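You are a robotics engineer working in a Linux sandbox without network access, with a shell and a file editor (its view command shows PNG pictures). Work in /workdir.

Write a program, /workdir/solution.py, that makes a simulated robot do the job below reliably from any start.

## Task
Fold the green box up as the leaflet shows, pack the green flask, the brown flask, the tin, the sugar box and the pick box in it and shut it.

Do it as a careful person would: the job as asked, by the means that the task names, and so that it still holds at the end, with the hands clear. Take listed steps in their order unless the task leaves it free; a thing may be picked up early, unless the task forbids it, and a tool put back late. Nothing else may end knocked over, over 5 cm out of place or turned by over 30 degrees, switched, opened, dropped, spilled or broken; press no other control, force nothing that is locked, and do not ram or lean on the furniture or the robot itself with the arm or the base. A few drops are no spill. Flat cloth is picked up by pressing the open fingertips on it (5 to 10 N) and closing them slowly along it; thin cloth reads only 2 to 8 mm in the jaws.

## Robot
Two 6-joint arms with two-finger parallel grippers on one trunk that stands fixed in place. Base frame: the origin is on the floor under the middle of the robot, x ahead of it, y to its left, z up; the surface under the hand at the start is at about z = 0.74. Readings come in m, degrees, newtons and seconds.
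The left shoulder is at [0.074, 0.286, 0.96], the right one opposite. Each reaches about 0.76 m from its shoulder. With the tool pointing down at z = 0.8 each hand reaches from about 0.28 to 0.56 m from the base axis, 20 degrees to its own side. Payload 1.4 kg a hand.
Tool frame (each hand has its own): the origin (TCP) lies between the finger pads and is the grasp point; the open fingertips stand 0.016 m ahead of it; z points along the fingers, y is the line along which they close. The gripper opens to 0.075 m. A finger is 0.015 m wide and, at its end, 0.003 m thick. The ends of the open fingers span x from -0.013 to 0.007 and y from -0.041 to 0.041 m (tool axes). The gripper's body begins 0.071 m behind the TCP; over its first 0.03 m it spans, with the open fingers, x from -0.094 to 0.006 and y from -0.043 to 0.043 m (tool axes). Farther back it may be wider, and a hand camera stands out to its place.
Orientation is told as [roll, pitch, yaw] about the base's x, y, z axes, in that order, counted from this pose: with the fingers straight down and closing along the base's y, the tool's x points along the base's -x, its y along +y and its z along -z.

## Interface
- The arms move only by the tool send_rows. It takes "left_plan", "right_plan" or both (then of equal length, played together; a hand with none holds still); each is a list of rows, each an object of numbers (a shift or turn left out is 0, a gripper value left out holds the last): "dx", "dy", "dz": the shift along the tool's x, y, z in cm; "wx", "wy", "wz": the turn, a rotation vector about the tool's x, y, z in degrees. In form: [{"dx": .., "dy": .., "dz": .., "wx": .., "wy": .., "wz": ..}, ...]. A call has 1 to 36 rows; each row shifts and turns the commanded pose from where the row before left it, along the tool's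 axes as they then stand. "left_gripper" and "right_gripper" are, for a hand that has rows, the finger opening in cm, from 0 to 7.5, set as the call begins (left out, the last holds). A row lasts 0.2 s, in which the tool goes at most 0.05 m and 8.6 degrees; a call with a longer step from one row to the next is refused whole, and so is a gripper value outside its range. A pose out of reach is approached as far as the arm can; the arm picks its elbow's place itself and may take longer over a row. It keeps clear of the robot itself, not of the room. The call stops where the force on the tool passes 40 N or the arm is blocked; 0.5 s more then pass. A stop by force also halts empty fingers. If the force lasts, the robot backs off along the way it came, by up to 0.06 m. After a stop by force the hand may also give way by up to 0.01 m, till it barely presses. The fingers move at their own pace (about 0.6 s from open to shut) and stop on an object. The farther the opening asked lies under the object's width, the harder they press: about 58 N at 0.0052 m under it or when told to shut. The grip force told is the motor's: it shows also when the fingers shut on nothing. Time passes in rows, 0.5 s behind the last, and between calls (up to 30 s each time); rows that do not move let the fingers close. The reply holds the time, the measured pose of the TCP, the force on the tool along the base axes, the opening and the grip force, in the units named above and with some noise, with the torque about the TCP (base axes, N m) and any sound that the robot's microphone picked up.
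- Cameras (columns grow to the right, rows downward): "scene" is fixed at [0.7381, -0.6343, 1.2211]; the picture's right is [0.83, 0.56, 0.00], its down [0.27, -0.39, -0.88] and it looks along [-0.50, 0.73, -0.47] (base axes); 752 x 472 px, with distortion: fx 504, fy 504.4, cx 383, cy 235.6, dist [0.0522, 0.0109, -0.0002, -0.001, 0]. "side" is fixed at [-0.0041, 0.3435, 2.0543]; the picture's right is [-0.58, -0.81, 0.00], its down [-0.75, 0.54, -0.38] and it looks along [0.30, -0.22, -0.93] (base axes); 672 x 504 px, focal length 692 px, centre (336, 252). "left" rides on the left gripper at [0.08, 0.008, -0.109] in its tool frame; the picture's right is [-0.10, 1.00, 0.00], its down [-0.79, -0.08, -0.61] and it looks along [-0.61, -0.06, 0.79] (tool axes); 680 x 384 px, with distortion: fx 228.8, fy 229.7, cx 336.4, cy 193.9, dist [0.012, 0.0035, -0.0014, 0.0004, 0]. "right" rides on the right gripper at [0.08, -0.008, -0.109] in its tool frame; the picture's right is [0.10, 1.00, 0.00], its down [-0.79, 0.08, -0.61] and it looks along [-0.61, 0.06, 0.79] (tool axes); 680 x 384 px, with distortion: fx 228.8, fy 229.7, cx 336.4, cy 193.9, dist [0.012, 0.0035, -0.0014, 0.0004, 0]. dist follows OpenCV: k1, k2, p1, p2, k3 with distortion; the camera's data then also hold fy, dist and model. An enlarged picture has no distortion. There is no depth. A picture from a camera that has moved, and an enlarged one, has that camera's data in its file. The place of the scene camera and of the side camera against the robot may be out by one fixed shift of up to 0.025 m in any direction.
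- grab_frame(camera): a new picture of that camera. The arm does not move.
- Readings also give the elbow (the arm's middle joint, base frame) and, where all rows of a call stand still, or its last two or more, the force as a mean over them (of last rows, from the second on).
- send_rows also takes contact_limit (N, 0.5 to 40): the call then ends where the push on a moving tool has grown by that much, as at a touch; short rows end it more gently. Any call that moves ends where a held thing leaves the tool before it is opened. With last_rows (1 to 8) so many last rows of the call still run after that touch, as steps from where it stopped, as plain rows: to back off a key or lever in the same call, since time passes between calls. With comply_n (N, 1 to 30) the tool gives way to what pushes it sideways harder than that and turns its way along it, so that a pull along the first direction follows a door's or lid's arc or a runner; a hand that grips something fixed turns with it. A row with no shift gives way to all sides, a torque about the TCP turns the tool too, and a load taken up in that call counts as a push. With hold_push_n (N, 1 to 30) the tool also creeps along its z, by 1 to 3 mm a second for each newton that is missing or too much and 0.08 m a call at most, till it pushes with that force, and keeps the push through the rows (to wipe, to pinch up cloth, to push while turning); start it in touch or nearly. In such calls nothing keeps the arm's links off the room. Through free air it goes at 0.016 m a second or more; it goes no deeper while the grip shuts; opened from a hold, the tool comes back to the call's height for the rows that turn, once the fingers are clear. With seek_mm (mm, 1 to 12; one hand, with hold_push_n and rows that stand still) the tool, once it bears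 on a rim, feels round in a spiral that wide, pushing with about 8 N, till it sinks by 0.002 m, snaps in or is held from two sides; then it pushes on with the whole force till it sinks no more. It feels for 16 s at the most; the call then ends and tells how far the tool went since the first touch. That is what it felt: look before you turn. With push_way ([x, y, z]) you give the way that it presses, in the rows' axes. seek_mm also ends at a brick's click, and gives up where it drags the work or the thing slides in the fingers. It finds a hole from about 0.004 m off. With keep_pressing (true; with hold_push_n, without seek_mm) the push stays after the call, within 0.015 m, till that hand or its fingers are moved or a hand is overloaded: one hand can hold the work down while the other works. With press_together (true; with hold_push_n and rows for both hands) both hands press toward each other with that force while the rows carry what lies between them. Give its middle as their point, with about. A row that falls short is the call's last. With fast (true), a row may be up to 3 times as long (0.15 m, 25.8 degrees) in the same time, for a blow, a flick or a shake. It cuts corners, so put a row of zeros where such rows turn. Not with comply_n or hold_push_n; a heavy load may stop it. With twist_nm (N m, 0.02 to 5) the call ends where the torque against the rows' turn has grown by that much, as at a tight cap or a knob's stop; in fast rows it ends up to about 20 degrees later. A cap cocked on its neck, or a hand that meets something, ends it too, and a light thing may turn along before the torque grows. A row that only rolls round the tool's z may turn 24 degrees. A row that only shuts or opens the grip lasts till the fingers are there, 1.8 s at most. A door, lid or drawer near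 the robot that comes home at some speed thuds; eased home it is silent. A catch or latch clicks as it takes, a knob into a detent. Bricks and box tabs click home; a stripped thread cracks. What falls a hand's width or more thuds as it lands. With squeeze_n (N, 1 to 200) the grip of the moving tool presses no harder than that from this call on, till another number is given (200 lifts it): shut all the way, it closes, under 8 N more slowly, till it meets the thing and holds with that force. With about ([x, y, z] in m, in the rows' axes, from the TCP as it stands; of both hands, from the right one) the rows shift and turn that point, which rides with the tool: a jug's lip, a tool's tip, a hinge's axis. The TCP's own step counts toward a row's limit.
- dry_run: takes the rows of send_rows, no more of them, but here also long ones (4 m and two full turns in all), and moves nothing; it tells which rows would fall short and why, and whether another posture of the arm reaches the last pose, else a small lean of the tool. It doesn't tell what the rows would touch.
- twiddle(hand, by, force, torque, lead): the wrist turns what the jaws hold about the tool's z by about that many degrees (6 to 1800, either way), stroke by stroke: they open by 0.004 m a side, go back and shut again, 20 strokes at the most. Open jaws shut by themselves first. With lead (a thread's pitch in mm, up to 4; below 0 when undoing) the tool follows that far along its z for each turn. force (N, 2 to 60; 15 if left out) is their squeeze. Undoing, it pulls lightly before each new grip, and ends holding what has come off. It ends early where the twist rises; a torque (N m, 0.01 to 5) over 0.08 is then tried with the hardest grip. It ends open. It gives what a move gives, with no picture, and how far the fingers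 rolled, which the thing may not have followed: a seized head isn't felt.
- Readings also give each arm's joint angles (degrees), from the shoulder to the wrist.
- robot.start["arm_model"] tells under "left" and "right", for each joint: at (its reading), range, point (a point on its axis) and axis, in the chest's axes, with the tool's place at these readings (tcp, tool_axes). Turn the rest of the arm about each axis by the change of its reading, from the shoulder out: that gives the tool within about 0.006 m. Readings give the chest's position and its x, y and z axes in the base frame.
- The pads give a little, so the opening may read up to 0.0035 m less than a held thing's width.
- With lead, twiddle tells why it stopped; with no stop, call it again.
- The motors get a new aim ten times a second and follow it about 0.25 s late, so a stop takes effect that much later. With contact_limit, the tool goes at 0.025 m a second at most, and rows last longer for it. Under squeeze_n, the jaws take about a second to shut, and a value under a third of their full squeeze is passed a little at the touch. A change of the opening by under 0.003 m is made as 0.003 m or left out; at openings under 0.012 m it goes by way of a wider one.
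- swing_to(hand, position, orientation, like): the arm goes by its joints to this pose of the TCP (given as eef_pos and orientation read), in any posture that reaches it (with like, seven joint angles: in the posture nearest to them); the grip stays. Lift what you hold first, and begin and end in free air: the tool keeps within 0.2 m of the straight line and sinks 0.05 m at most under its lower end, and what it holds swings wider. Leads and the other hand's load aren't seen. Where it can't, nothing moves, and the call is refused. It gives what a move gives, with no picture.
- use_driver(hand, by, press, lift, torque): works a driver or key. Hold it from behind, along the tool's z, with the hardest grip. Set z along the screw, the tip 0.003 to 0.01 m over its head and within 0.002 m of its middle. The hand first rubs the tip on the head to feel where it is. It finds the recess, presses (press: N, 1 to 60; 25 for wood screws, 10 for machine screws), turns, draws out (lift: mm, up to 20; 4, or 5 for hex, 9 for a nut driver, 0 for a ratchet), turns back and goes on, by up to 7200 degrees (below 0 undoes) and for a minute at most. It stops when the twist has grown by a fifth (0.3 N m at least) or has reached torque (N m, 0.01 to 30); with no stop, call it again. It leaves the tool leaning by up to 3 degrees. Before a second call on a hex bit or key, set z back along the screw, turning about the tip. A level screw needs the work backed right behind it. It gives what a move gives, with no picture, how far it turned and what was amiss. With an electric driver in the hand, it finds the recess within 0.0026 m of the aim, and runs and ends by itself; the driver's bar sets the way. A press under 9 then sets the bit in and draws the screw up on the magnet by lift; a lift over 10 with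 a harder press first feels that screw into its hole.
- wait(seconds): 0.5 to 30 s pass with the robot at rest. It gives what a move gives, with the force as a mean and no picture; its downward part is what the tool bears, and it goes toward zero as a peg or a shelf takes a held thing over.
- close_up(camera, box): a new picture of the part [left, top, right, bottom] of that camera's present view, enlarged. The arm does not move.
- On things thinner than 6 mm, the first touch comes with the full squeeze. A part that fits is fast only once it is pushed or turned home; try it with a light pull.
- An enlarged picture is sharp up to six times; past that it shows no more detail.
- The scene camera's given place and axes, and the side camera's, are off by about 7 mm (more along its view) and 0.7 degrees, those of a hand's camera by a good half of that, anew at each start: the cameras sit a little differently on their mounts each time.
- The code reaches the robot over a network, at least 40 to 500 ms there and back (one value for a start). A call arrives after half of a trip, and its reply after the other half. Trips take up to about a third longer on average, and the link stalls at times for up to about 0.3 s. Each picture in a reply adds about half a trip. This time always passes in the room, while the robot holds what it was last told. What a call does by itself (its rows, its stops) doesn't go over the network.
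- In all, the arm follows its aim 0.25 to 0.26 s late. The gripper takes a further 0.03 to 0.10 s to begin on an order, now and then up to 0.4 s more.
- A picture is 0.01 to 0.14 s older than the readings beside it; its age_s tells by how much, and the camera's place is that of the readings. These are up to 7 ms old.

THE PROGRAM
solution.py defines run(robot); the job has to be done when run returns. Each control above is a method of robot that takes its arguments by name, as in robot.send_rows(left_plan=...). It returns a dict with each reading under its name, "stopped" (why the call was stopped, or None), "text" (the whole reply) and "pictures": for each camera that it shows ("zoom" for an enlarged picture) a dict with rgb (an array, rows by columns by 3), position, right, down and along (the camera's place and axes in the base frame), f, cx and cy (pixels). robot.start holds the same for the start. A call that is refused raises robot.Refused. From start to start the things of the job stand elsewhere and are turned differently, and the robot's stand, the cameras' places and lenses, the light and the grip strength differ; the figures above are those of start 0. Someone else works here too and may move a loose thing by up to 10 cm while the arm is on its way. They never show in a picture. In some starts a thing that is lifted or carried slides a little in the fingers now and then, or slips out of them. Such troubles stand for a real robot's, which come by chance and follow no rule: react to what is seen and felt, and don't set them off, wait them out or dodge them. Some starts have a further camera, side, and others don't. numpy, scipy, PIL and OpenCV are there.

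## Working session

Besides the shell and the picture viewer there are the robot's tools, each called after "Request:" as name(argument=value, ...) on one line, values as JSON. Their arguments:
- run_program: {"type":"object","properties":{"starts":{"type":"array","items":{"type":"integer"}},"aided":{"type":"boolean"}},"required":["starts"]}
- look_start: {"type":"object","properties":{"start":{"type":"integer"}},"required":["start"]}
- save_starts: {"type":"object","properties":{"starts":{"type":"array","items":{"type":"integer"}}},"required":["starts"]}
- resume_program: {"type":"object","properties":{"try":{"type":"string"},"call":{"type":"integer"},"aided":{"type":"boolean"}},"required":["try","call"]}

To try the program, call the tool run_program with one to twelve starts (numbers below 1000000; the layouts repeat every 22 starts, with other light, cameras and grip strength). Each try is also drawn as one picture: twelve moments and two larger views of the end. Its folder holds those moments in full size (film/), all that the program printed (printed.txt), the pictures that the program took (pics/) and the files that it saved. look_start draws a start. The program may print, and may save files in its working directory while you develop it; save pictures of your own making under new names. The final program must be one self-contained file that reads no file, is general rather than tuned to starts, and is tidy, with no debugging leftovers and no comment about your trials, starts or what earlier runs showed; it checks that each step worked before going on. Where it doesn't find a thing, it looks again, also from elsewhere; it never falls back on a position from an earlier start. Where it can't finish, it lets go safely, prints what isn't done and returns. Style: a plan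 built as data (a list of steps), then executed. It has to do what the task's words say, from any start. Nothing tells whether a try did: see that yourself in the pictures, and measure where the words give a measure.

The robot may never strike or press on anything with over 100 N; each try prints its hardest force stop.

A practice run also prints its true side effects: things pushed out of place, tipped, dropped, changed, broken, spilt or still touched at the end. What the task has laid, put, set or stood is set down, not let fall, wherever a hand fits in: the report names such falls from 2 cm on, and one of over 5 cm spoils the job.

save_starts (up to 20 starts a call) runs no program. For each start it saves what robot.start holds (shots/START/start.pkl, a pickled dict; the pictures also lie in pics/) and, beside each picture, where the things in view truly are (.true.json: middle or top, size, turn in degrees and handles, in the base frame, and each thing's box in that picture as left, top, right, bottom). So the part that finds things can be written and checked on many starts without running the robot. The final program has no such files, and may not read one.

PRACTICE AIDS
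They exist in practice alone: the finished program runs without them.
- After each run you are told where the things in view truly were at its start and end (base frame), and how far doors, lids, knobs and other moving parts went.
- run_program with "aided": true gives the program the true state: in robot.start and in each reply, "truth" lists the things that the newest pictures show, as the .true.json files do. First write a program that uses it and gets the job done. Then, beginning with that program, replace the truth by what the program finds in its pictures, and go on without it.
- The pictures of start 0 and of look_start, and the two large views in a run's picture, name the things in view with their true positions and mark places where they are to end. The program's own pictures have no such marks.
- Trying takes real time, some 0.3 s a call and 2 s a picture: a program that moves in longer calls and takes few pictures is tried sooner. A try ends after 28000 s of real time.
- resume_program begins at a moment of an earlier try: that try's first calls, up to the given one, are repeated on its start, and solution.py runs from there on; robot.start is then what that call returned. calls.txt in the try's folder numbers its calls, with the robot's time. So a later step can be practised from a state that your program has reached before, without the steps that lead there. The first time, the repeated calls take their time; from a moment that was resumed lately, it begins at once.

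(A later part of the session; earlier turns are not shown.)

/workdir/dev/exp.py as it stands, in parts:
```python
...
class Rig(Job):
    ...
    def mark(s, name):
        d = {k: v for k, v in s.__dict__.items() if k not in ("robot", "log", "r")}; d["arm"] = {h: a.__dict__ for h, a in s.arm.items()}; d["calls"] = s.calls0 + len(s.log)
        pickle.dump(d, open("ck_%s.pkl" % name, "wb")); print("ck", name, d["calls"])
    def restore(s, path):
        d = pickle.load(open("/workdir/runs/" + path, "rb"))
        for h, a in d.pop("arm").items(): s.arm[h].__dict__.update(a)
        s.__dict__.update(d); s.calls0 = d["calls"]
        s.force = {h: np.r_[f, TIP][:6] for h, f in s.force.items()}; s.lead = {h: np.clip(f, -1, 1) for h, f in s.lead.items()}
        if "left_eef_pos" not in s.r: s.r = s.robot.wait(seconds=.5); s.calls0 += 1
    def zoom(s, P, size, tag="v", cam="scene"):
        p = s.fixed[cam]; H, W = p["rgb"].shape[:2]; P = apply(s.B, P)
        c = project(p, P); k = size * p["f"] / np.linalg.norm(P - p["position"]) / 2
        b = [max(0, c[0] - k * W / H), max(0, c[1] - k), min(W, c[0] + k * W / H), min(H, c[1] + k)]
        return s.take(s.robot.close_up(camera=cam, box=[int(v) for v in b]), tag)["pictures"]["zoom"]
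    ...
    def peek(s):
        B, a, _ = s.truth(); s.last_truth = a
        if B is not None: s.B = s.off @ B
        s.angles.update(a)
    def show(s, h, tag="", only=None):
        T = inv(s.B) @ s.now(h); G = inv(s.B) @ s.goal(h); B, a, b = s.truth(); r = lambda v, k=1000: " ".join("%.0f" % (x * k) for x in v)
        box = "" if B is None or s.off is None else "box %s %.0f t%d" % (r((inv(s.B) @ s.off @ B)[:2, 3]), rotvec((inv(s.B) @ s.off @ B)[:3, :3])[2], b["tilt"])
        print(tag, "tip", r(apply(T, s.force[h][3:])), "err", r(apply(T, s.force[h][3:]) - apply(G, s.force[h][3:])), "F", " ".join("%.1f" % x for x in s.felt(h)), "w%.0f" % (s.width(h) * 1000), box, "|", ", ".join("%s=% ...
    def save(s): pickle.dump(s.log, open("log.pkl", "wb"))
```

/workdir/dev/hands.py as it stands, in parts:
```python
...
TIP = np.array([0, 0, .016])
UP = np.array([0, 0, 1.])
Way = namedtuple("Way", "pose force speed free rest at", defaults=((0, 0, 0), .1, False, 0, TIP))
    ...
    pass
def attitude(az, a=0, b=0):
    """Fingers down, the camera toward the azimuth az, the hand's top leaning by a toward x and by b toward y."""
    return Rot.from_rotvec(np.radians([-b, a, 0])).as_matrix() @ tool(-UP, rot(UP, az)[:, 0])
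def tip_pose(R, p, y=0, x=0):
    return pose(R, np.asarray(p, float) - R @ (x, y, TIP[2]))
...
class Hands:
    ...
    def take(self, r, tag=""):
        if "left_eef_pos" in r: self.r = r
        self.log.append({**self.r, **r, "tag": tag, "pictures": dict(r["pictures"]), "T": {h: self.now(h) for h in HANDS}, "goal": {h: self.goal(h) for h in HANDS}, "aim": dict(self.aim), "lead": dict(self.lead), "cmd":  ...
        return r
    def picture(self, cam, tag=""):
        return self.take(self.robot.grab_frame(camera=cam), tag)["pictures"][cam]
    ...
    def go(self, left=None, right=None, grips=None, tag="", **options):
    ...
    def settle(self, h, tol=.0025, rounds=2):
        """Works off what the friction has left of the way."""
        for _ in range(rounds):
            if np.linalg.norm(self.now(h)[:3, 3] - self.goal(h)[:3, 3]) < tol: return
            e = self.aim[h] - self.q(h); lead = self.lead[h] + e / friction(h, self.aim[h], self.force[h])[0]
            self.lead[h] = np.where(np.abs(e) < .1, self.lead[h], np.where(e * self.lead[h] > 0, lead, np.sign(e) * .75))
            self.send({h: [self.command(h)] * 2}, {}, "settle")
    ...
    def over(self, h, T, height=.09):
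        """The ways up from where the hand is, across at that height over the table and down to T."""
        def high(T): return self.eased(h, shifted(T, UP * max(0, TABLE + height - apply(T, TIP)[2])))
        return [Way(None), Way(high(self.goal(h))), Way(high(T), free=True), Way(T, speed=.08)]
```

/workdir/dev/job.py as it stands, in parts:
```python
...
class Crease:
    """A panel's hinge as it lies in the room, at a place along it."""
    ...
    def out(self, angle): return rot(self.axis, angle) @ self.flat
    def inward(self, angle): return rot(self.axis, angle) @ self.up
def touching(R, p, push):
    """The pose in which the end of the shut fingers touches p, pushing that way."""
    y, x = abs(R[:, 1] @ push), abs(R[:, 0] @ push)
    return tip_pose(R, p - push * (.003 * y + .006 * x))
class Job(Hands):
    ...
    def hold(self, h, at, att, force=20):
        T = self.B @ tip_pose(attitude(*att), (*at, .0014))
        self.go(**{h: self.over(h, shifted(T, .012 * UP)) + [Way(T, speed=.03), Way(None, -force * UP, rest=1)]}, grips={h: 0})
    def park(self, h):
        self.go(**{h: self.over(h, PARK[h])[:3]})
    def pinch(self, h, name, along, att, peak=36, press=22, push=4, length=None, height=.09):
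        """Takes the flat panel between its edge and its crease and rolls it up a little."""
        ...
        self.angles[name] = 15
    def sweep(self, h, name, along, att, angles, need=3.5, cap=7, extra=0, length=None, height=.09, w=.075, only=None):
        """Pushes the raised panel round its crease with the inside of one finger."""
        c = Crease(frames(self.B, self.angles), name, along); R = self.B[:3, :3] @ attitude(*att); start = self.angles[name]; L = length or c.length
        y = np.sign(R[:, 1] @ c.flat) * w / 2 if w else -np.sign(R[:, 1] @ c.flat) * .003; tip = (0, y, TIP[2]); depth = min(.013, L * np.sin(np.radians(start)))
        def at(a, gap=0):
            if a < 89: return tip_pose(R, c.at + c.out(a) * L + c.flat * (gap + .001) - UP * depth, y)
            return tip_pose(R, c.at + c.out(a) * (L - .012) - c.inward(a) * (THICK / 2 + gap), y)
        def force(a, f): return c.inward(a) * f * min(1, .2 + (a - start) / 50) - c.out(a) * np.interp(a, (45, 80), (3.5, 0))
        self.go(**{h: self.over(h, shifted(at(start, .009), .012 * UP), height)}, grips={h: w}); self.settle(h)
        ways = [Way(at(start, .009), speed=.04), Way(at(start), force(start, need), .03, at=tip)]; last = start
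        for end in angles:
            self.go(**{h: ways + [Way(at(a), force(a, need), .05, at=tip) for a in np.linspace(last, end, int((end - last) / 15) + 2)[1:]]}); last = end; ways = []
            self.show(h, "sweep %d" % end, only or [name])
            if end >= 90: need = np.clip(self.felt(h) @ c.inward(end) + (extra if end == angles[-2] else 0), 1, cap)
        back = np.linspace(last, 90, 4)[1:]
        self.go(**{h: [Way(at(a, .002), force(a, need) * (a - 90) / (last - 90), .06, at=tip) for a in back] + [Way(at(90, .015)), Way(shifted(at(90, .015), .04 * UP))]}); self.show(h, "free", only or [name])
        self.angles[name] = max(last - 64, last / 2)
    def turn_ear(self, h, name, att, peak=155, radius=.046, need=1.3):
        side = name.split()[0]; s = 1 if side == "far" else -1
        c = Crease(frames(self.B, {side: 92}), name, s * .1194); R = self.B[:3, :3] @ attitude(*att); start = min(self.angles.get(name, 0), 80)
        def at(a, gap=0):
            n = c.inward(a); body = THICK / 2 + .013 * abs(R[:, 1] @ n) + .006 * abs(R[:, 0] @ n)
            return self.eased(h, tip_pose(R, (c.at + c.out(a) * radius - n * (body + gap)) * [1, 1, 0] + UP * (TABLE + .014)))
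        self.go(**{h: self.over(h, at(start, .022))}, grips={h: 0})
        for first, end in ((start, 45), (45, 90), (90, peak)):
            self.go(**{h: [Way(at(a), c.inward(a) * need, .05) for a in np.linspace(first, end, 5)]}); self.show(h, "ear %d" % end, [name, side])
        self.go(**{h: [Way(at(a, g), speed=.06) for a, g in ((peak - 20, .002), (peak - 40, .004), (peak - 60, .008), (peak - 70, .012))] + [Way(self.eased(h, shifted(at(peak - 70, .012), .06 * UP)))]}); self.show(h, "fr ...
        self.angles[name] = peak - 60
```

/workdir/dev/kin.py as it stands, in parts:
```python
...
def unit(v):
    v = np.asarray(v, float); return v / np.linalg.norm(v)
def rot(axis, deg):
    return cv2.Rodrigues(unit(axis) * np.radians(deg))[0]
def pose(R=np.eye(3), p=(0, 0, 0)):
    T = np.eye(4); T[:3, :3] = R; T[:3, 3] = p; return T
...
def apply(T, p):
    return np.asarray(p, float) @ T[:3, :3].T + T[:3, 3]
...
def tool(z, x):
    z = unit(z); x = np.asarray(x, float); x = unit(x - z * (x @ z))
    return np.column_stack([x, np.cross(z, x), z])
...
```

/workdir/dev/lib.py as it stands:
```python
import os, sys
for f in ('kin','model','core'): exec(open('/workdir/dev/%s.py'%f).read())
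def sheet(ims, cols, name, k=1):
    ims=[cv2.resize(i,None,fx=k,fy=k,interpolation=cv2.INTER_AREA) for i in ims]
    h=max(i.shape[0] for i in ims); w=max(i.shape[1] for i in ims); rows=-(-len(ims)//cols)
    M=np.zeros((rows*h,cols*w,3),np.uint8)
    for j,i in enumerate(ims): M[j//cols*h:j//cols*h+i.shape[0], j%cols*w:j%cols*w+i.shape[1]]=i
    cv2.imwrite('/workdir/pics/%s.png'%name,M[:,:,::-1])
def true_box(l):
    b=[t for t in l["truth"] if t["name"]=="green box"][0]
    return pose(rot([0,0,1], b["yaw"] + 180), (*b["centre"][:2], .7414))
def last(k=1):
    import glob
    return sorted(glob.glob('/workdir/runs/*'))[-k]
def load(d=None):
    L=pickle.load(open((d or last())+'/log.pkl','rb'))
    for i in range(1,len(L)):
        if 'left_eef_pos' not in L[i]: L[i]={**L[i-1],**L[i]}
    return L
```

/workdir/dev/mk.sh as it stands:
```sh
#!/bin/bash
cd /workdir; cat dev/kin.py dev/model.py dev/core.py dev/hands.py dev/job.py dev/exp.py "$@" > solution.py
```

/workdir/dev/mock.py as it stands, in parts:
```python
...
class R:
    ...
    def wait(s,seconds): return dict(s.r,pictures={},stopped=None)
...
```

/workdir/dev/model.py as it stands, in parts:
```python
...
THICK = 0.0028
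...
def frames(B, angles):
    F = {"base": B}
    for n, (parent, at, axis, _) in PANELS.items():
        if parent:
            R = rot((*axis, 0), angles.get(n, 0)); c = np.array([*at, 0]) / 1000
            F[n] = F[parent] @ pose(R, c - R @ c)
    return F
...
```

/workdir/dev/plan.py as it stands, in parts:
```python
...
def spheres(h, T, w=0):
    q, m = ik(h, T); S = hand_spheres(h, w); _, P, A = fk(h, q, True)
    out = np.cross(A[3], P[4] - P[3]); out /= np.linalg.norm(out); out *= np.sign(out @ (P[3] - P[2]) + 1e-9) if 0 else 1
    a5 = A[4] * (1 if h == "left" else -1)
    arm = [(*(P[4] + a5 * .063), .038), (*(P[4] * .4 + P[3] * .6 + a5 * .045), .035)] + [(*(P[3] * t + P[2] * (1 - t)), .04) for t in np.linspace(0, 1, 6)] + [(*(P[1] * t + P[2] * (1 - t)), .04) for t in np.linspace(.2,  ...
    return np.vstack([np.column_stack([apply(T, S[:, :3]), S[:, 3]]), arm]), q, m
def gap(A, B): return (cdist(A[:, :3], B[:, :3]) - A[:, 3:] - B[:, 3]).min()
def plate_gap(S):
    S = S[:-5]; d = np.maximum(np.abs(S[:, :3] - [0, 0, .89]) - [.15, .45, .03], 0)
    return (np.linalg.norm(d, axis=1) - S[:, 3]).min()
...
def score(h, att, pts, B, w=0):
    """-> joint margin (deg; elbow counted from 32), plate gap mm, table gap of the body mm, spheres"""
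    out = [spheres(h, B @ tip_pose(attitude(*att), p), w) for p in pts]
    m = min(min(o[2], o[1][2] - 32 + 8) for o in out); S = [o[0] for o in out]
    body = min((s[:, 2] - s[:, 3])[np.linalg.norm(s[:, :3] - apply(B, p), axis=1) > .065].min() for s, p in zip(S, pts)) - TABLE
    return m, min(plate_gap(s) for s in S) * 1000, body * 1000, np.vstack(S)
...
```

Request:
resume_program(try="024_start0", call=65, aided=true)

```text
start 0: the program ran to its end; ended at 214 s after 29 calls; force stops 0; side effects: kit box lid is still touched; picture: runs/026_start0/film.png
truly, at the start (base frame, m): green box middle [0.371, 0.251, 0.741], turned -179.0 degrees; green flask middle [0.387, -0.256, 0.758], turned -86.0 degrees; green box inside top [0.371, 0.249, 0.743], turned -179.0 degrees; brown flask middle [0.311, -0.262, 0.758], turned -86.0 degrees; tin middle [0.519, -0.201, 0.757], turned -86.0 degrees; sugar box middle [0.526, -0.291, 0.758], turned -86.0 degrees; pick box middle [0.456, -0.251, 0.757], turned -86.0 degrees; green box right lid wing middle [0.251, 0.035, 0.741], turned to 0.0 degrees (shut 90.0, open 0.0); green box lid middle [0.373, 0.04, 0.741], turned to 0.0 degrees (shut 90.0, open 0.0); green box right back ear middle [0.239, 0.142, 0.741], turned to 0.0 degrees (shut 90.0, open 0.0); green box back wall middle [0.372, 0.143, 0.741], turned to -0.0 degrees (shut 90.0, open 0.0); green box lid flap middle [0.374, -0.059, 0.741], turned to 0.0 degrees (shut 90.0, open 0.0); kit goods board middle [0.418, -0.254, 0.744], turned -86.0 degrees; green box right side middle [0.238, 0.25, 0.741], turned to 0.0 degrees (shut 90.0, open 0.0); green box left lid wing middle [0.496, 0.038, 0.741], turned to 0.0 degrees (shut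 90.0, open 0.0); green box left back ear middle [0.505, 0.145, 0.741], turned to 0.0 degrees (shut 90.0, open 0.0)
truly, at the end (base frame, m): green box middle [0.403, 0.363, 0.742], turned -178.0 degrees; green flask middle [0.387, -0.256, 0.758], turned -86.0 degrees; green box inside top [0.403, 0.361, 0.743], turned -178.0 degrees; brown flask middle [0.311, -0.262, 0.758], turned -86.0 degrees; tin middle [0.519, -0.201, 0.757], turned -86.0 degrees; sugar box middle [0.526, -0.291, 0.758], turned -86.0 degrees; pick box middle [0.456, -0.251, 0.757], turned -86.0 degrees; green box lid middle [0.408, 0.151, 0.741], turned to 0.0 degrees (shut 90.0, open 0.0); green box left side middle [0.511, 0.366, 0.768], turned to 85.3 degrees (shut 90.0, open 0.0); green box back wall middle [0.406, 0.254, 0.741], turned to -0.0 degrees (shut 90.0, open 0.0); green box right lid wing middle [0.286, 0.145, 0.742], turned to 0.2 degrees (shut 90.0, open 0.0); green box left front ear middle [0.511, 0.473, 0.768], turned to -6.2 degrees (shut 90.0, open 0.0); green box left back ear middle [0.517, 0.258, 0.768], turned to -6.3 degrees (shut 90.0, open 0.0); green box lid flap middle [0.411, 0.053, 0.742], turned to 0.0 degrees (shut 90.0, open 0.0); green box right back ear middle [0.289, 0.252, 0.766], turned to -1.4 degrees (shut 90.0, open 0.0); green box left lid wing middle [0.531, 0.152, 0.742], turned to 0.1 degrees (shut 90.0, open 0.0)
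truly, parts that move: green box right lid wing turns from 90 (shut) to 0 (open) degrees: 0 at the start, 0 to 0.2 on the way, 0.2 at the end; green box lid turns from 90 (shut) to 0 (open) degrees: 0 at the start, 0 to 0 on the way, 0 at the end; green box right back ear turns from 90 (shut) to 0 (open) degrees: 0 at the start, -1.4 to 0 on the way, -1.4 at the end; green box back wall turns from 90 (shut) to 0 (open) degrees: -0 at the start, -0 to -0 on the way, -0 at the end; green box lid flap turns from 90 (shut) to 0 (open) degrees: 0 at the start, 0 to 0 on the way, 0 at the end; green box right side turns from 90 (shut) to 0 (open) degrees: 0 at the start, 0 to 68.9 on the way, 68.9 at the end; green box left lid wing turns from 90 (shut) to 0 (open) degrees: 0 at the start, 0 to 0.1 on the way, 0.1 at the end; green box left back ear turns from 90 (shut) to 0 (open) degrees: 0 at the start, -19 to 0.4 on the way, -6.3 at the end
top tip 79 1 46 err -1 1 16 F -1.0 -0.8 -8.3 w0 box 0 0 0 t0 | far=121
press r40 F8 tip 67 1 37 err -13 1 8 F -1.2 -0.4 -7.5 w0 box 0 0 0 t0 | far=135, far front ear=-1
free tip 137 -2 37 err 2 -2 2 F -0.4 0.3 -1.1 w0 box 0 0 0 t0 | far=57, far front ear=-1
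top tip 77 -4 29 err -2 -4 -1 F -3.3 0.6 -2.3 w0 box 0 0 0 t0 | far=136
press r40 F15 tip 74 -3 25 err -6 -3 -5 F -5.9 0.7 -11.1 w0 box 0 0 0 t0 | far=139, far front ear=-5
free tip 137 -2 37 err 1 -2 1 F -0.2 0.2 -0.5 w0 box 0 0 0 t0 | far=78, far front ear=-1
top tip 78 -1 30 err -2 -1 0 F -2.3 0.2 -2.2 w0 box 0 0 0 t0 | far=135
press r40 F24 tip 69 -1 20 err -11 -1 -9 F -9.2 -0.5 -21.2 w0 box 0 0 0 t0 | far=141, far front ear=-8
free tip 135 -4 37 err -0 -4 2 F -0.4 0.7 0.8 w0 box 0 0 0 t0 | far=81, far front ear=-0
top tip 81 -4 23 err -14 -4 7 F -2.3 0.1 -6.3 w0 box 0 0 0 t0 | far=136
press r20 F12 tip 79 -3 20 err -15 -3 4 F -3.5 -0.4 -13.8 w0 box 0 0 0 t0 | far=139, far front ear=-5
free tip 136 -0 38 err 0 -0 3 F 0.2 -0.2 -2.3 w0 box 0 0 0 t0 | far=82, far front ear=-1
top tip 82 -4 22 err -13 -4 6 F -2.5 0.1 -6.2 w0 box 0 0 0 t0 | far=136
press r20 F24 tip 74 -3 15 err -20 -3 -1 F -9.7 -0.4 -21.8 w0 box 0 0 0 t0 | far=142, far front ear=-9
free tip 136 -1 38 err 1 -1 3 F -0.2 0.1 -0.5 w0 box 0 0 0 t0 | far=83, far front ear=-1
top tip 84 -4 19 err -16 -4 8 F -2.0 0.0 -7.3 w0 box 0 0 0 t0 | far=136
press r12 F24 tip 77 -4 13 err -23 -4 2 F -9.4 -0.5 -23.9 w0 box 0 0 0 t0 | far=142, far front ear=-9
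free tip 135 -1 38 err 0 -1 3 F -0.3 0.2 -0.0 w0 box 0 0 0 t0 | far=84, far front ear=-1
top tip 83 -3 20 err -15 -3 7 F -2.1 -0.1 -7.6 w0 box 0 0 0 t0 | far=136
press r15 F20 tip 76 -1 13 err -22 -1 0 F -7.8 -0.3 -19.6 w0 box 0 0 0 t0 | far=145, far front ear=-19
free tip 138 2 36 err 3 2 0 F 0.2 -0.4 -1.5 w0 box 0 0 0 t0 | far=85, far front ear=-6
```

```bash
cd /workdir && cat > dev/e6.py <<'E'
def iron(g, h, name, along, att, F, dwell, top=137, r=.036):
    c = Crease(frames(g.B, g.angles), name, along); R = g.B[:3, :3] @ attitude(*att); start = g.angles[name]
    def at(a, gap=0, r=r): return touching(R, c.at + c.out(a) * r - c.inward(a) * (THICK / 2 + gap), c.inward(a))
    g.go(**{h: g.over(h, at(start, .022), .07)}, grips={h: 0})
    ways = [Way(at(a, 0), c.inward(a) * 3.8 * min(1, (a - start) / 50), .06) for a in np.linspace(start, top, 6)]
    press = unit(c.inward(top) - UP * .8) * F if F > 5 else c.inward(top) * F
    g.go(**{h: ways + [Way(at(top), press)]}); g.show(h, "press F%.0f" % F, [name])
    if dwell: g.take(g.robot.wait(seconds=dwell)); g.show(h, "dwelt", [name])
    g.go(**{h: [Way(at(a, .002), c.inward(a) * 3.5 * (a - 90) / 47, .06) for a in (120, 105, 90)] + [Way(at(80, .022), rest=2)]}); g.show(h, "free", [name]); g.peek()
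def run(robot):
    g = Rig(robot)
    try:
        g.restore("024_start0/ck_sides.pkl"); g.picture("side"); g.peek()
        for F, dwell, top in ((3.5, 0, 128), (3.5, 15, 128), (4.5, 0, 137), (4.5, 15, 137), (8, 0, 137), (12, 0, 137), (18, 0, 137), (26, 0, 137)):
            iron(g, "left", "near", .0, (270, 0, 0), F, dwell, top)
    finally: g.save()
E
bash dev/mk.sh dev/e6.py; python3 dev/mock.py runs/024_start0
```

```text
mock calls 24 rows 193 cpu 1 | last: ['free tip -124 -1 28 err 14 -1 -3 F -3.0 2.3 9.6 w0  | ']
```

Request:
resume_program(try="024_start0", call=65, aided=true)

```text
start 0: the program ran to its end; ended at 234 s after 27 calls; force stops 0; side effects: kit box lid is still touched; picture: runs/027_start0/film.png
truly, at the start (base frame, m): green box middle [0.371, 0.251, 0.741], turned -179.0 degrees; green flask middle [0.387, -0.256, 0.758], turned -86.0 degrees; green box inside top [0.371, 0.249, 0.743], turned -179.0 degrees; brown flask middle [0.311, -0.262, 0.758], turned -86.0 degrees; tin middle [0.519, -0.201, 0.757], turned -86.0 degrees; sugar box middle [0.526, -0.291, 0.758], turned -86.0 degrees; pick box middle [0.456, -0.251, 0.757], turned -86.0 degrees; green box right lid wing middle [0.251, 0.035, 0.741], turned to 0.0 degrees (shut 90.0, open 0.0); green box lid middle [0.373, 0.04, 0.741], turned to 0.0 degrees (shut 90.0, open 0.0); green box right back ear middle [0.239, 0.142, 0.741], turned to 0.0 degrees (shut 90.0, open 0.0); green box back wall middle [0.372, 0.143, 0.741], turned to -0.0 degrees (shut 90.0, open 0.0); green box lid flap middle [0.374, -0.059, 0.741], turned to 0.0 degrees (shut 90.0, open 0.0); kit goods board middle [0.418, -0.254, 0.744], turned -86.0 degrees; green box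 right side middle [0.238, 0.25, 0.741], turned to 0.0 degrees (shut 90.0, open 0.0); green box left lid wing middle [0.496, 0.038, 0.741], turned to 0.0 degrees (shut 90.0, open 0.0); green box left back ear middle [0.505, 0.145, 0.741], turned to 0.0 degrees (shut 90.0, open 0.0)
truly, at the end (base frame, m): green box middle [0.443, 0.358, 0.742], turned 172.0 degrees; green flask middle [0.387, -0.256, 0.758], turned -86.0 degrees; green box inside top [0.443, 0.356, 0.743], turned 172.0 degrees; brown flask middle [0.311, -0.262, 0.758], turned -86.0 degrees; tin middle [0.519, -0.201, 0.757], turned -86.0 degrees; sugar box middle [0.526, -0.291, 0.758], turned -86.0 degrees; pick box middle [0.456, -0.251, 0.757], turned -86.0 degrees; green box lid middle [0.412, 0.149, 0.741], turned to 0.0 degrees (shut 90.0, open 0.0); green box right side middle [0.334, 0.374, 0.768], turned to 82.3 degrees (shut 90.0, open 0.0); green box right lid wing middle [0.291, 0.164, 0.742], turned to 0.2 degrees (shut 90.0, open 0.0); green box back wall middle [0.427, 0.251, 0.741], turned to -0.0 degrees (shut 90.0, open 0.0); green box right back ear middle [0.318, 0.268, 0.768], turned to -0.7 degrees (shut 90.0, open 0.0); green box lid flap middle [0.398, 0.052, 0.742], turned to 0.1 degrees (shut 90.0, open 0.0); green box right front ear middle [0.35, 0.481, 0.768], turned to -0.7 degrees (shut 90.0, open 0.0); green box left lid wing middle [0.533, 0.128, 0.742], turned to 0.1 degrees (shut 90.0, open 0.0); green box left back ear middle [0.544, 0.234, 0.765], turned to 0.4 degrees (shut 90.0, open 0.0)
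truly, parts that move: green box right lid wing turns from 90 (shut) to 0 (open) degrees: 0 at the start, 0 to 0.2 on the way, 0.2 at the end; green box lid turns from 90 (shut) to 0 (open) degrees: 0 at the start, 0 to 0 on the way, 0 at the end; green box right back ear turns from 90 (shut) to 0 (open) degrees: 0 at the start, -4.3 to 0 on the way, -0.7 at the end; green box back wall turns from 90 (shut) to 0 (open) degrees: -0 at the start, -0 to -0 on the way, -0 at the end; green box lid flap turns from 90 (shut) to 0 (open) degrees: 0 at the start, 0 to 0.1 on the way, 0.1 at the end; green box right side turns from 90 (shut) to 0 (open) degrees: 0 at the start, 0 to 139.8 on the way, 82.3 at the end; green box left lid wing turns from 90 (shut) to 0 (open) degrees: 0 at the start, 0 to 0.1 on the way, 0.1 at the end; green box left back ear turns from 90 (shut) to 0 (open) degrees: 0 at the start, 0 to 0.4 on the way, 0.4 at the end
press F4 tip -87 -1 31 err 0 -1 0 F 2.8 0.1 -3.5 w0 box 0 0 0 t0 | near=125
free tip -139 -3 31 err -1 -3 0 F -0.1 0.6 0.3 w0 box 0 0 0 t0 | near=69
press F4 tip -85 -1 31 err 2 -1 1 F 2.3 0.3 -2.3 w0 box 0 0 0 t0 | near=127
dwelt tip -84 -1 31 err 4 -1 1 F 2.2 0.4 -1.8 w0 box 0 0 0 t0 | near=129
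free tip -138 -4 30 err 0 -4 -1 F -0.6 1.4 3.7 w0 box 0 0 0 t0 | near=73
press F4 tip -82 -1 27 err 1 -1 0 F 2.9 0.3 -3.9 w0 box 0 0 0 t0 | near=135
free tip -140 -1 31 err -1 -1 -0 F -0.1 0.1 -0.4 w0 box 0 0 0 t0 | near=75
press F4 tip -81 -0 27 err 1 -0 -0 F 2.8 0.2 -3.9 w0 box 0 0 0 t0 | near=136
dwelt tip -81 -0 27 err 2 -0 -0 F 2.8 0.2 -3.1 w0 box 0 0 -1 t0 | near=137
free tip -139 -2 30 err -1 -2 -1 F -0.3 0.7 1.5 w0 box 0 0 -1 t0 | near=81
press F8 tip -81 1 27 err 2 1 -1 F 3.1 -0.1 -7.7 w0 box 0 0 0 t0 | near=136
free tip -138 -0 32 err 0 -0 1 F -0.0 -0.1 -1.6 w0 box 0 0 0 t0 | near=81
press F12 tip -80 0 26 err 3 0 -1 F 4.6 0.3 -10.5 w0 box 0 0 0 t0 | near=138
free tip -140 -3 29 err -1 -3 -1 F -0.5 0.9 2.6 w0 box 0 0 0 t0 | near=82
press F18 tip -79 0 24 err 3 0 -3 F 7.0 0.5 -14.7 w0 box 0 0 0 t0 | near=139
free tip -139 -2 31 err -0 -2 0 F -0.0 0.3 -0.6 w0 box 0 0 0 t0 | near=82
press F26 tip -77 2 24 err 5 2 -3 F 10.0 0.5 -21.2 w0 box 0 0 0 t0 | near=140
free tip -141 -0 32 err -2 -0 1 F 0.3 -0.5 -3.1 w0 box 40 -6 -9 t0 | near=82
```

```bash
cd /workdir
python3 - <<'E'
import re
s=open('/workdir/dev/job.py').read()
s=s.replace("height=.09, w=.075, only=None):","height=.09, w=.075, only=None, dwell=8, stay=False):")
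s=s.replace("        back = np.linspace(last, 90, 4)[1:]\n","        if stay: return\n        self.take(self.robot.wait(seconds=dwell)); self.show(h, 'dwelt', only or [name])\n        back = np.linspace(last, 90, 4)[1:]\n")
s=s.replace("self.angles[name] = max(last - 64, last / 2)","self.angles[name] = max(last - 58, last / 2)")
s=s.replace("peak=155, radius","peak=145, radius")
s=s.replace("        self.go(**{h: [Way(at(a, g), speed=.06)","        self.take(self.robot.wait(seconds=5)); self.show(h, 'dwelt', [name, side])\n        self.go(**{h: [Way(at(a, g), speed=.06)")
open('/workdir/dev/job.py','w').write(s)
E
grep -n "def run" -A14 runs/024_start0/solution.py | cut -c1-220
```

```text
529:def run(robot):
530-    g = Rig(robot)
531-    try:
532-        g.restore("020_start0/ck_flat.pkl")
533-        for name, at, hatt in (("near", (0, -.19), (180, -21, -21)), ("far", (-.03, -.19), (330, -7, -14))):
534-            g.hold("right", at, hatt); g.peek()
535-            g.pinch("left", name, -.02, (270, 0, 0)); g.picture("left"); g.peek()
536-            g.sweep("left", name, -.02, (270, 0, 0), (100, 140), height=.03); g.park("left"); g.picture("side"); g.peek()
537-        g.mark("sides")
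538-        for name, att, at, hatt in (("far front ear", (270, 0, 0), None, None), ("near front ear", (270, 0, 0), None, None), ("far back ear", (110, -10, 15), (-.05, -.25), (330, 0, 0)), ("near back ear", (90, 0, 15),
539-            if at: g.hold("right", at, hatt)
540-            g.picture("side"); g.peek(); g.turn_ear("left", name, att); g.park("left")
541-        g.picture("side"); g.peek(); g.show("left"); g.mark("ears"); g.zoom((0, 0, .02), .25)
542-    finally: g.save()
```

```bash
cd /workdir && python3 - <<'E'
s=open('/workdir/dev/exp.py').read()
s=s.replace("    def show(s, h, tag=\"\", only=None):\n","    quiet = ()\n    def show(s, h, tag=\"\", only=None):\n        if any(tag.startswith(q) for q in s.quiet): return\n")
open('/workdir/dev/exp.py','w').write(s)
E
cat > dev/e4.py <<'E'
def run(robot):
    g = Rig(robot); g.quiet = ("hover", "slid", "press", "close", "roll", "off", "sweep", "ear")
    try:
        g.restore("020_start0/ck_flat.pkl")
        for name, at, hatt in (("near", (0, -.19), (180, -21, -21)), ("far", (-.03, -.19), (330, -7, -14))):
            g.hold("right", at, hatt); g.peek()
            g.pinch("left", name, -.02, (270, 0, 0)); g.picture("left"); g.peek()
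            g.sweep("left", name, -.02, (270, 0, 0), (100, 140), height=.03, extra=1); g.park("left"); g.picture("side"); g.peek()
        g.mark("sides")
        for name, att, at, hatt in (("far front ear", (270, 0, 0), None, None), ("near front ear", (270, 0, 0), None, None), ("far back ear", (110, -10, 15), (-.05, -.25), (330, 0, 0)), ("near back ear", (90, 0, 15), (0, -.26), (210, -7, -14))):
            if at: g.hold("right", at, hatt)
            g.picture("side"); g.peek(); g.turn_ear("left", name, att); g.park("left")
        g.picture("side"); g.peek(); g.mark("ears")
        g.quiet = ("hover", "slid", "press")
        N = ["front", "top", "inner"]
        g.pinch("left", "top", -.025, (180, 0, 0), length=.0572); g.picture("side"); g.peek(); g.show("left", "pinched", N)
        g.sweep("left", "top", -.025, (180, 0, 0), (60, 100, 135), length=.0572, height=.03, only=N); g.park("left"); g.picture("side"); g.peek(); g.show("left", "swept", N)
        g.mark("top"); g.zoom((0, .1, .02), .25)
    finally: g.save()
E
bash dev/mk.sh dev/e4.py; python3 dev/mock.py runs/020_start0
```

```text
mock calls 74 rows 818 cpu 3 | last: ['ck top 123']
```

Request:
resume_program(try="020_start0", call=31, aided=true)

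```text
start 0: the program ran to its end; ended at 321 s after 91 calls; force stops 0; side effects: kit box lid is still touched; picture: runs/028_start0/film.png
truly, at the start (base frame, m): green box middle [0.371, 0.251, 0.741], turned -179.0 degrees; green flask middle [0.387, -0.256, 0.758], turned -86.0 degrees; green box inside top [0.371, 0.249, 0.743], turned -179.0 degrees; brown flask middle [0.311, -0.262, 0.758], turned -86.0 degrees; tin middle [0.519, -0.201, 0.757], turned -86.0 degrees; sugar box middle [0.526, -0.291, 0.758], turned -86.0 degrees; pick box middle [0.456, -0.251, 0.757], turned -86.0 degrees; green box right lid wing middle [0.251, 0.035, 0.741], turned to 0.0 degrees (shut 90.0, open 0.0); green box lid middle [0.373, 0.04, 0.741], turned to 0.0 degrees (shut 90.0, open 0.0); green box right back ear middle [0.239, 0.142, 0.741], turned to 0.0 degrees (shut 90.0, open 0.0); green box back wall middle [0.372, 0.143, 0.741], turned to -0.0 degrees (shut 90.0, open 0.0); green box lid flap middle [0.374, -0.059, 0.741], turned to 0.0 degrees (shut 90.0, open 0.0); kit goods board middle [0.418, -0.254, 0.744], turned -86.0 degrees; green box right side middle [0.238, 0.25, 0.741], turned to 0.0 degrees (shut 90.0, open 0.0); green box left lid wing middle [0.496, 0.038, 0.741], turned to 0.0 degrees (shut 90.0, open 0.0); green box left back ear middle [0.505, 0.145, 0.741], turned to 0.0 degrees (shut 90.0, open 0.0)
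truly, at the end (base frame, m): green box middle [0.43, 0.362, 0.742], turned 176.0 degrees; green flask middle [0.387, -0.256, 0.758], turned -86.0 degrees; green box inside top [0.43, 0.36, 0.743], turned 176.0 degrees; brown flask middle [0.311, -0.262, 0.758], turned -86.0 degrees; tin middle [0.519, -0.201, 0.757], turned -86.0 degrees; sugar box middle [0.526, -0.291, 0.758], turned -86.0 degrees; pick box middle [0.456, -0.251, 0.757], turned -86.0 degrees; green box lid flap middle [0.409, 0.053, 0.742], turned to 0.1 degrees (shut 90.0, open 0.0); green box lid middle [0.416, 0.151, 0.741], turned to 0.4 degrees (shut 90.0, open 0.0); green box right lid wing middle [0.293, 0.156, 0.742], turned to 0.2 degrees (shut 90.0, open 0.0); green box left lid wing middle [0.537, 0.139, 0.742], turned to 0.1 degrees (shut 90.0, open 0.0); green box back wall middle [0.423, 0.254, 0.742], turned to -0.5 degrees (shut 90.0, open 0.0); green box right front ear middle [0.326, 0.476, 0.768], turned to 7.8 degrees (shut 90.0, open 0.0); green box right side middle [0.315, 0.37, 0.767], turned to 70.9 degrees (shut 90.0, open 0.0); green box right back ear middle [0.308, 0.262, 0.767], turned to -0.4 degrees (shut 90.0, open 0.0); green box left back ear middle [0.536, 0.247, 0.767], turned to 0.8 degrees (shut 90.0, open 0.0)
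truly, parts that move: green box right lid wing turns from 90 (shut) to 0 (open) degrees: 0 at the start, 0 to 0.2 on the way, 0.2 at the end; green box lid turns from 90 (shut) to 0 (open) degrees: 0 at the start, 0 to 4.4 on the way, 0.4 at the end; green box right back ear turns from 90 (shut) to 0 (open) degrees: 0 at the start, -7.2 to 12.9 on the way, -0.4 at the end; green box back wall turns from 90 (shut) to 0 (open) degrees: -0 at the start, -5.1 to 1.7 on the way, -0.5 at the end; green box lid flap turns from 90 (shut) to 0 (open) degrees: 0 at the start, 0 to 0.1 on the way, 0.1 at the end; green box right side turns from 90 (shut) to 0 (open) degrees: 0 at the start, 0 to 139.5 on the way, 70.9 at the end; green box left lid wing turns from 90 (shut) to 0 (open) degrees: 0 at the start, 0 to 0.1 on the way, 0.1 at the end; green box left back ear turns from 90 (shut) to 0 (open) degrees: 0 at the start, -2 to 14.3 on the way, 0.8 at the end
dwelt tip -71 -21 28 err 5 -1 1 F 3.2 0.3 -4.7 w75 box 4 -0 -1 t0 | near=140
free tip -83 -20 82 err 3 -0 1 F -0.5 0.0 -0.4 w75 box 4 -0 -1 t0 | near=82
dwelt tip 75 -20 29 err -1 -0 1 F -3.2 0.0 -3.8 w75 box 0 0 0 t0 | far=136
free tip 88 -20 84 err 3 -0 3 F -0.6 0.1 -0.2 w75 box 0 0 0 t0 | far=80
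ck sides 67
dwelt tip 97 61 25 err 31 11 13 F -2.1 -1.9 -0.0 w0 box 0 0 0 t0 | far=108, far front ear=6
free tip 70 112 75 err 2 -0 2 F -0.5 0.1 1.3 w0 box -3 1 1 t0 | far=80, far front ear=6
dwelt tip -81 81 13 err -14 31 1 F 3.1 -7.2 -3.7 w0 box 19 -8 -4 t1 | near=109, near front ear=12
free tip -68 117 75 err -1 5 2 F 0.5 -1.0 0.1 w0 box 19 -8 -4 t0 | near=83, near front ear=8
dwelt tip 94 -55 27 err 27 -5 15 F -0.4 1.8 -3.2 w0 box -7 3 2 t0 | far=114, far back ear=1
free tip 71 -106 76 err 4 3 3 F -0.3 -0.8 -0.6 w0 box -7 3 2 t0 | far=81, far back ear=1
dwelt tip -91 -52 12 err -24 -3 -0 F 1.6 1.3 -2.1 w0 box 18 4 -4 t0 | near=108, near back ear=1
free tip -65 -111 75 err 2 1 2 F -0.1 -0.4 -1.3 w0 box 18 4 -4 t0 | near=83, near back ear=-0
ck ears 103
close 13 tip -28 142 -2 err -3 -2 -3 F 0.1 -3.7 -20.3 w60 box 0 -1 -0 t0 | top=1
roll 1 tip -29 126 -2 err -4 -7 -4 F 0.1 -3.6 -22.4 w58 box 0 -1 -0 t0 | top=27
off tip -25 168 43 err 0 6 2 F -0.1 -1.2 1.4 w75 box 0 -1 -0 t0 | top=8
pinched tip -25 169 43 err 0 6 2 F -0.1 -1.2 1.4 w75 box 0 0 -0 t0 | front=0, inner=-1, top=8
sweep 60 tip -26 170 48 err -1 5 6 F -0.1 -5.0 0.9 w75 box 0 0 -0 t2 | front=1, inner=17, top=30
sweep 100 tip -26 136 52 err -1 7 7 F 0.2 -4.7 -0.3 w75 box 0 0 -0 t0 | front=1, inner=58, top=35
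sweep 135 tip -25 134 48 err 0 30 15 F 0.9 -8.5 -3.9 w75 box 0 0 -0 t0 | front=1, inner=60, top=33
dwelt tip -25 132 48 err 0 29 15 F 0.8 -8.1 -4.2 w75 box 0 0 -0 t0 | front=1, inner=63, top=31
free tip -24 118 89 err 1 4 3 F 0.1 -0.5 -0.0 w75 box 0 0 -0 t0 | front=-0, inner=35, top=15
swept tip -133 89 181 err -1 -1 3 F 0.1 0.1 -1.4 w75 box 0 0 -0 t0 | 
ck top 121
```

```bash
cd /workdir
python3 - <<'E'
s=open('/workdir/dev/job.py').read()
i=s.index("    def turn_ear")
s=s[:i]+'''    def turn_ear(self, h, name, peak=140, lean=86):
        """Takes the ear between the fingers and turns it in about its crease."""
        side = name.split()[0]; s = 1 if side == "far" else -1
        c = Crease(frames(self.B, {side: lean}), name, s * .1354); start = self.angles.get(name, 0); down = -np.sign(c.axis[2]) * c.axis
        def at(a, z=0): return tip_pose(tool(down, s * c.out(a)), c.at + c.out(a) * (.037 + s * .009) - down * z)
        self.go(**{h: self.over(h, at(start, .035))}, grips={h: .035}); self.settle(h)
        self.go(**{h: Way(at(start), speed=.05)}); self.go(grips={h: .004}); self.show(h, "fork", [name, side])
        self.go(**{h: [Way(at(a)) for a in np.linspace(start, peak, 11)[1:]]}); self.show(h, "turned", [name, side])
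        self.take(self.robot.wait(seconds=5)); self.show(h, "dwelt", [name, side])
        self.go(**{h: [Way(at(a)) for a in np.linspace(peak, 80, 6)[1:]]})
        self.go(**{h: [Way(None), Way(at(80, .05))]}, grips={h: .014}); self.show(h, "free", [name, side])
        self.angles[name] = peak - 60
'''
open('/workdir/dev/job.py','w').write(s)
E
cat > dev/p1.py <<'E'
exec(open('/workdir/dev/plan.py').read())
exec(open('/workdir/dev/hands.py').read().replace("def attitude","def _a").replace("def tip_pose","def _t")); exec(open('/workdir/dev/job.py').read())
for name in ("far front ear","near front ear","far back ear","near back ear"):
    side=name.split()[0]; s=1 if side=="far" else -1
    for x in (.385,.40,.42):
        B=pose(p=(x,.36,.7414)); c=Crease(frames(B,{side:86}),name,s*.1354); down=-np.sign(c.axis[2])*c.axis
        o=[spheres("left",tip_pose(tool(down,s*c.out(a)),c.at+c.out(a)*(.037+s*.009)-down*z),.004) for a,z in ((0,.06),(0,0),(45,0),(90,0),(140,0),(80,.05))]
        S=np.vstack([k[0] for k in o])
        best=[]
        for at in ((0,-.26),(-.05,-.26),(.05,-.26),(-.06,-.31),(0,-.31)):
            for att in ((180,0,0),(180,-10,-15),(210,-7,-14),(330,0,0),(270,0,0),(90,0,-10),(130,0,-15),(180,-15,-25)):
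                r=score("right",att,[(*at,.0014)],B)
                if r[0]>5 and r[1]>20: best.append((round(gap(S,r[3])*1000),at,att))
        print(name,x,"margin",[round(k[2]) for k in o],"q3",round(min(k[1][2] for k in o)),"plate",round(plate_gap(S[np.argsort(S[:,0])[::-1]][::-1].tolist() and S)*1000),sorted(best)[::-1][:2])
E
python3 dev/p1.py
```

```text
far front ear 0.385 margin [11, 11, 28, 28, 28, 19] q3 61 plate 0 [(289, (-0.06, -0.31), (180, -15, -25)), (288, (0, -0.31), (180, -15, -25))]
far front ear 0.4 margin [11, 11, 25, 25, 25, 15] q3 52 plate 0 [(290, (-0.06, -0.31), (180, -15, -25)), (288, (0, -0.31), (180, -15, -25))]
far front ear 0.42 margin [5, 12, 19, 20, 19, 9] q3 37 plate 0 [(290, (-0.06, -0.31), (180, -15, -25)), (288, (0, -0.31), (180, -15, -25))]
near front ear 0.385 margin [46, 46, 53, 50, 39, 47] q3 120 plate 0 [(277, (0, -0.31), (180, -15, -25)), (273, (-0.06, -0.31), (180, -15, -25))]
near front ear 0.4 margin [46, 49, 56, 54, 42, 46] q3 117 plate 0 [(277, (0, -0.31), (180, -15, -25)), (273, (-0.06, -0.31), (180, -15, -25))]
near front ear 0.42 margin [45, 53, 55, 56, 47, 45] q3 112 plate 0 [(277, (0, -0.31), (180, -15, -25)), (273, (-0.06, -0.31), (180, -15, -25))]
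far back ear 0.385 margin [21, 25, 32, 32, 32, 23] q3 71 plate 0 [(143, (-0.06, -0.31), (180, -15, -25)), (120, (-0.06, -0.31), (130, 0, -15))]
far back ear 0.4 margin [18, 25, 29, 29, 29, 20] q3 64 plate 0 [(143, (-0.06, -0.31), (180, -15, -25)), (120, (-0.06, -0.31), (130, 0, -15))]
far back ear 0.42 margin [12, 24, 25, 25, 25, 15] q3 52 plate 0 [(143, (-0.06, -0.31), (180, -15, -25)), (121, (-0.06, -0.31), (130, 0, -15))]
near back ear 0.385 margin [35, 29, 39, 42, 36, 46] q3 129 plate 0 [(126, (0, -0.31), (180, -15, -25)), (109, (0, -0.31), (180, -10, -15))]
near back ear 0.4 margin [37, 32, 42, 46, 40, 49] q3 126 plate 0 [(126, (0, -0.31), (180, -15, -25)), (111, (0, -0.31), (180, -10, -15))]
near back ear 0.42 margin [41, 37, 47, 51, 45, 48] q3 121 plate 0 [(126, (0, -0.31), (180, -15, -25)), (113, (0, -0.31), (180, -10, -15))]
```

```bash
cd /workdir && cat >> dev/job.py <<'E'
    def roll_in(self, h, along=-.02):
        """Holds the upright front wall with one finger and rolls the inner wall down with the other."""
        R = self.B[:3, :3] @ attitude(180); u, v = self.B[:3, 0], self.B[:3, 1]; N = ["front", "top", "inner"]
        def at(roll, w, z, push=0, down=0): return Way(tip_pose(rot(u, -roll) @ R, apply(self.B, (along, .0832, z)), w / 2), -v * push - UP * down, .04, at=(0, w / 2, TIP[2]))
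        self.go(**{h: at(45, .075, .044, 3)}); self.show(h, "rolled", N)
        for w in (.062, .05, .038): self.go(**{h: at(45, w, .044, 3)}, grips={h: w})
        self.show(h, "over", N)
        self.go(**{h: [at(20, .038, .044, 2, 2), at(0, .038, .042, 1, 4), at(0, .038, .032, 0, 4)]}); self.show(h, "down", N)
        for w, z in ((.028, .028), (.018, .022), (.011, .02)): self.go(**{h: at(0, w, z, 0, 3)}, grips={h: w}); self.show(h, "w%d" % (w * 1000), N)
E
python3 - <<'E'
s=open('/workdir/dev/job.py').read()
s=s.replace("dwell=8, stay=False):","dwell=8, stay=False, clear=.009):").replace("at(start, .009)","at(start, clear)")
open('/workdir/dev/job.py','w').write(s)
s=open('/workdir/dev/exp.py').read()
s=s.replace("if abs(v) > 2)))","if abs(v) > 2)))").replace("""else abs(v) > 2)))""","""else abs(v) > 2)), *[l for l in s.r.get("text", "").splitlines() if "sound" in l.lower() or "click" in l.lower()])""")
open('/workdir/dev/exp.py','w').write(s)
E
cat > dev/e4.py <<'E'
def run(robot):
    g = Rig(robot); g.quiet = ("hover", "slid", "press", "close", "roll ", "off", "fork", "turned")
    try:
        g.restore("028_start0/ck_sides.pkl"); g.hold("right", (-.02, -.26), (180, -10, -15))
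        for name in ("far front ear", "near front ear", "near back ear", "far back ear"):
            g.picture("side"); g.peek(); g.turn_ear("left", name)
        g.park("left"); g.picture("side"); g.peek(); g.show("left"); g.mark("ears")
        g.quiet = ("hover", "slid", "press")
        N = ["front", "top", "inner"]
        g.pinch("left", "inner", -.025, (180, 0, 0), length=.0502); g.picture("side"); g.peek(); g.show("left", "pinched", N)
        g.sweep("left", "inner", -.025, (180, 0, 0), (60, 100, 140), length=.0502, height=.03, only=N); g.park("left"); g.picture("side"); g.peek(); g.show("left", "swept", N)
        g.mark("inner"); g.zoom((0, .1, .02), .25)
    finally: g.save()
E
bash dev/mk.sh dev/e4.py; python3 dev/mock.py runs/028_start0
```

```text
mock calls 49 rows 421 cpu 2 | last: ['ck inner 128']
```

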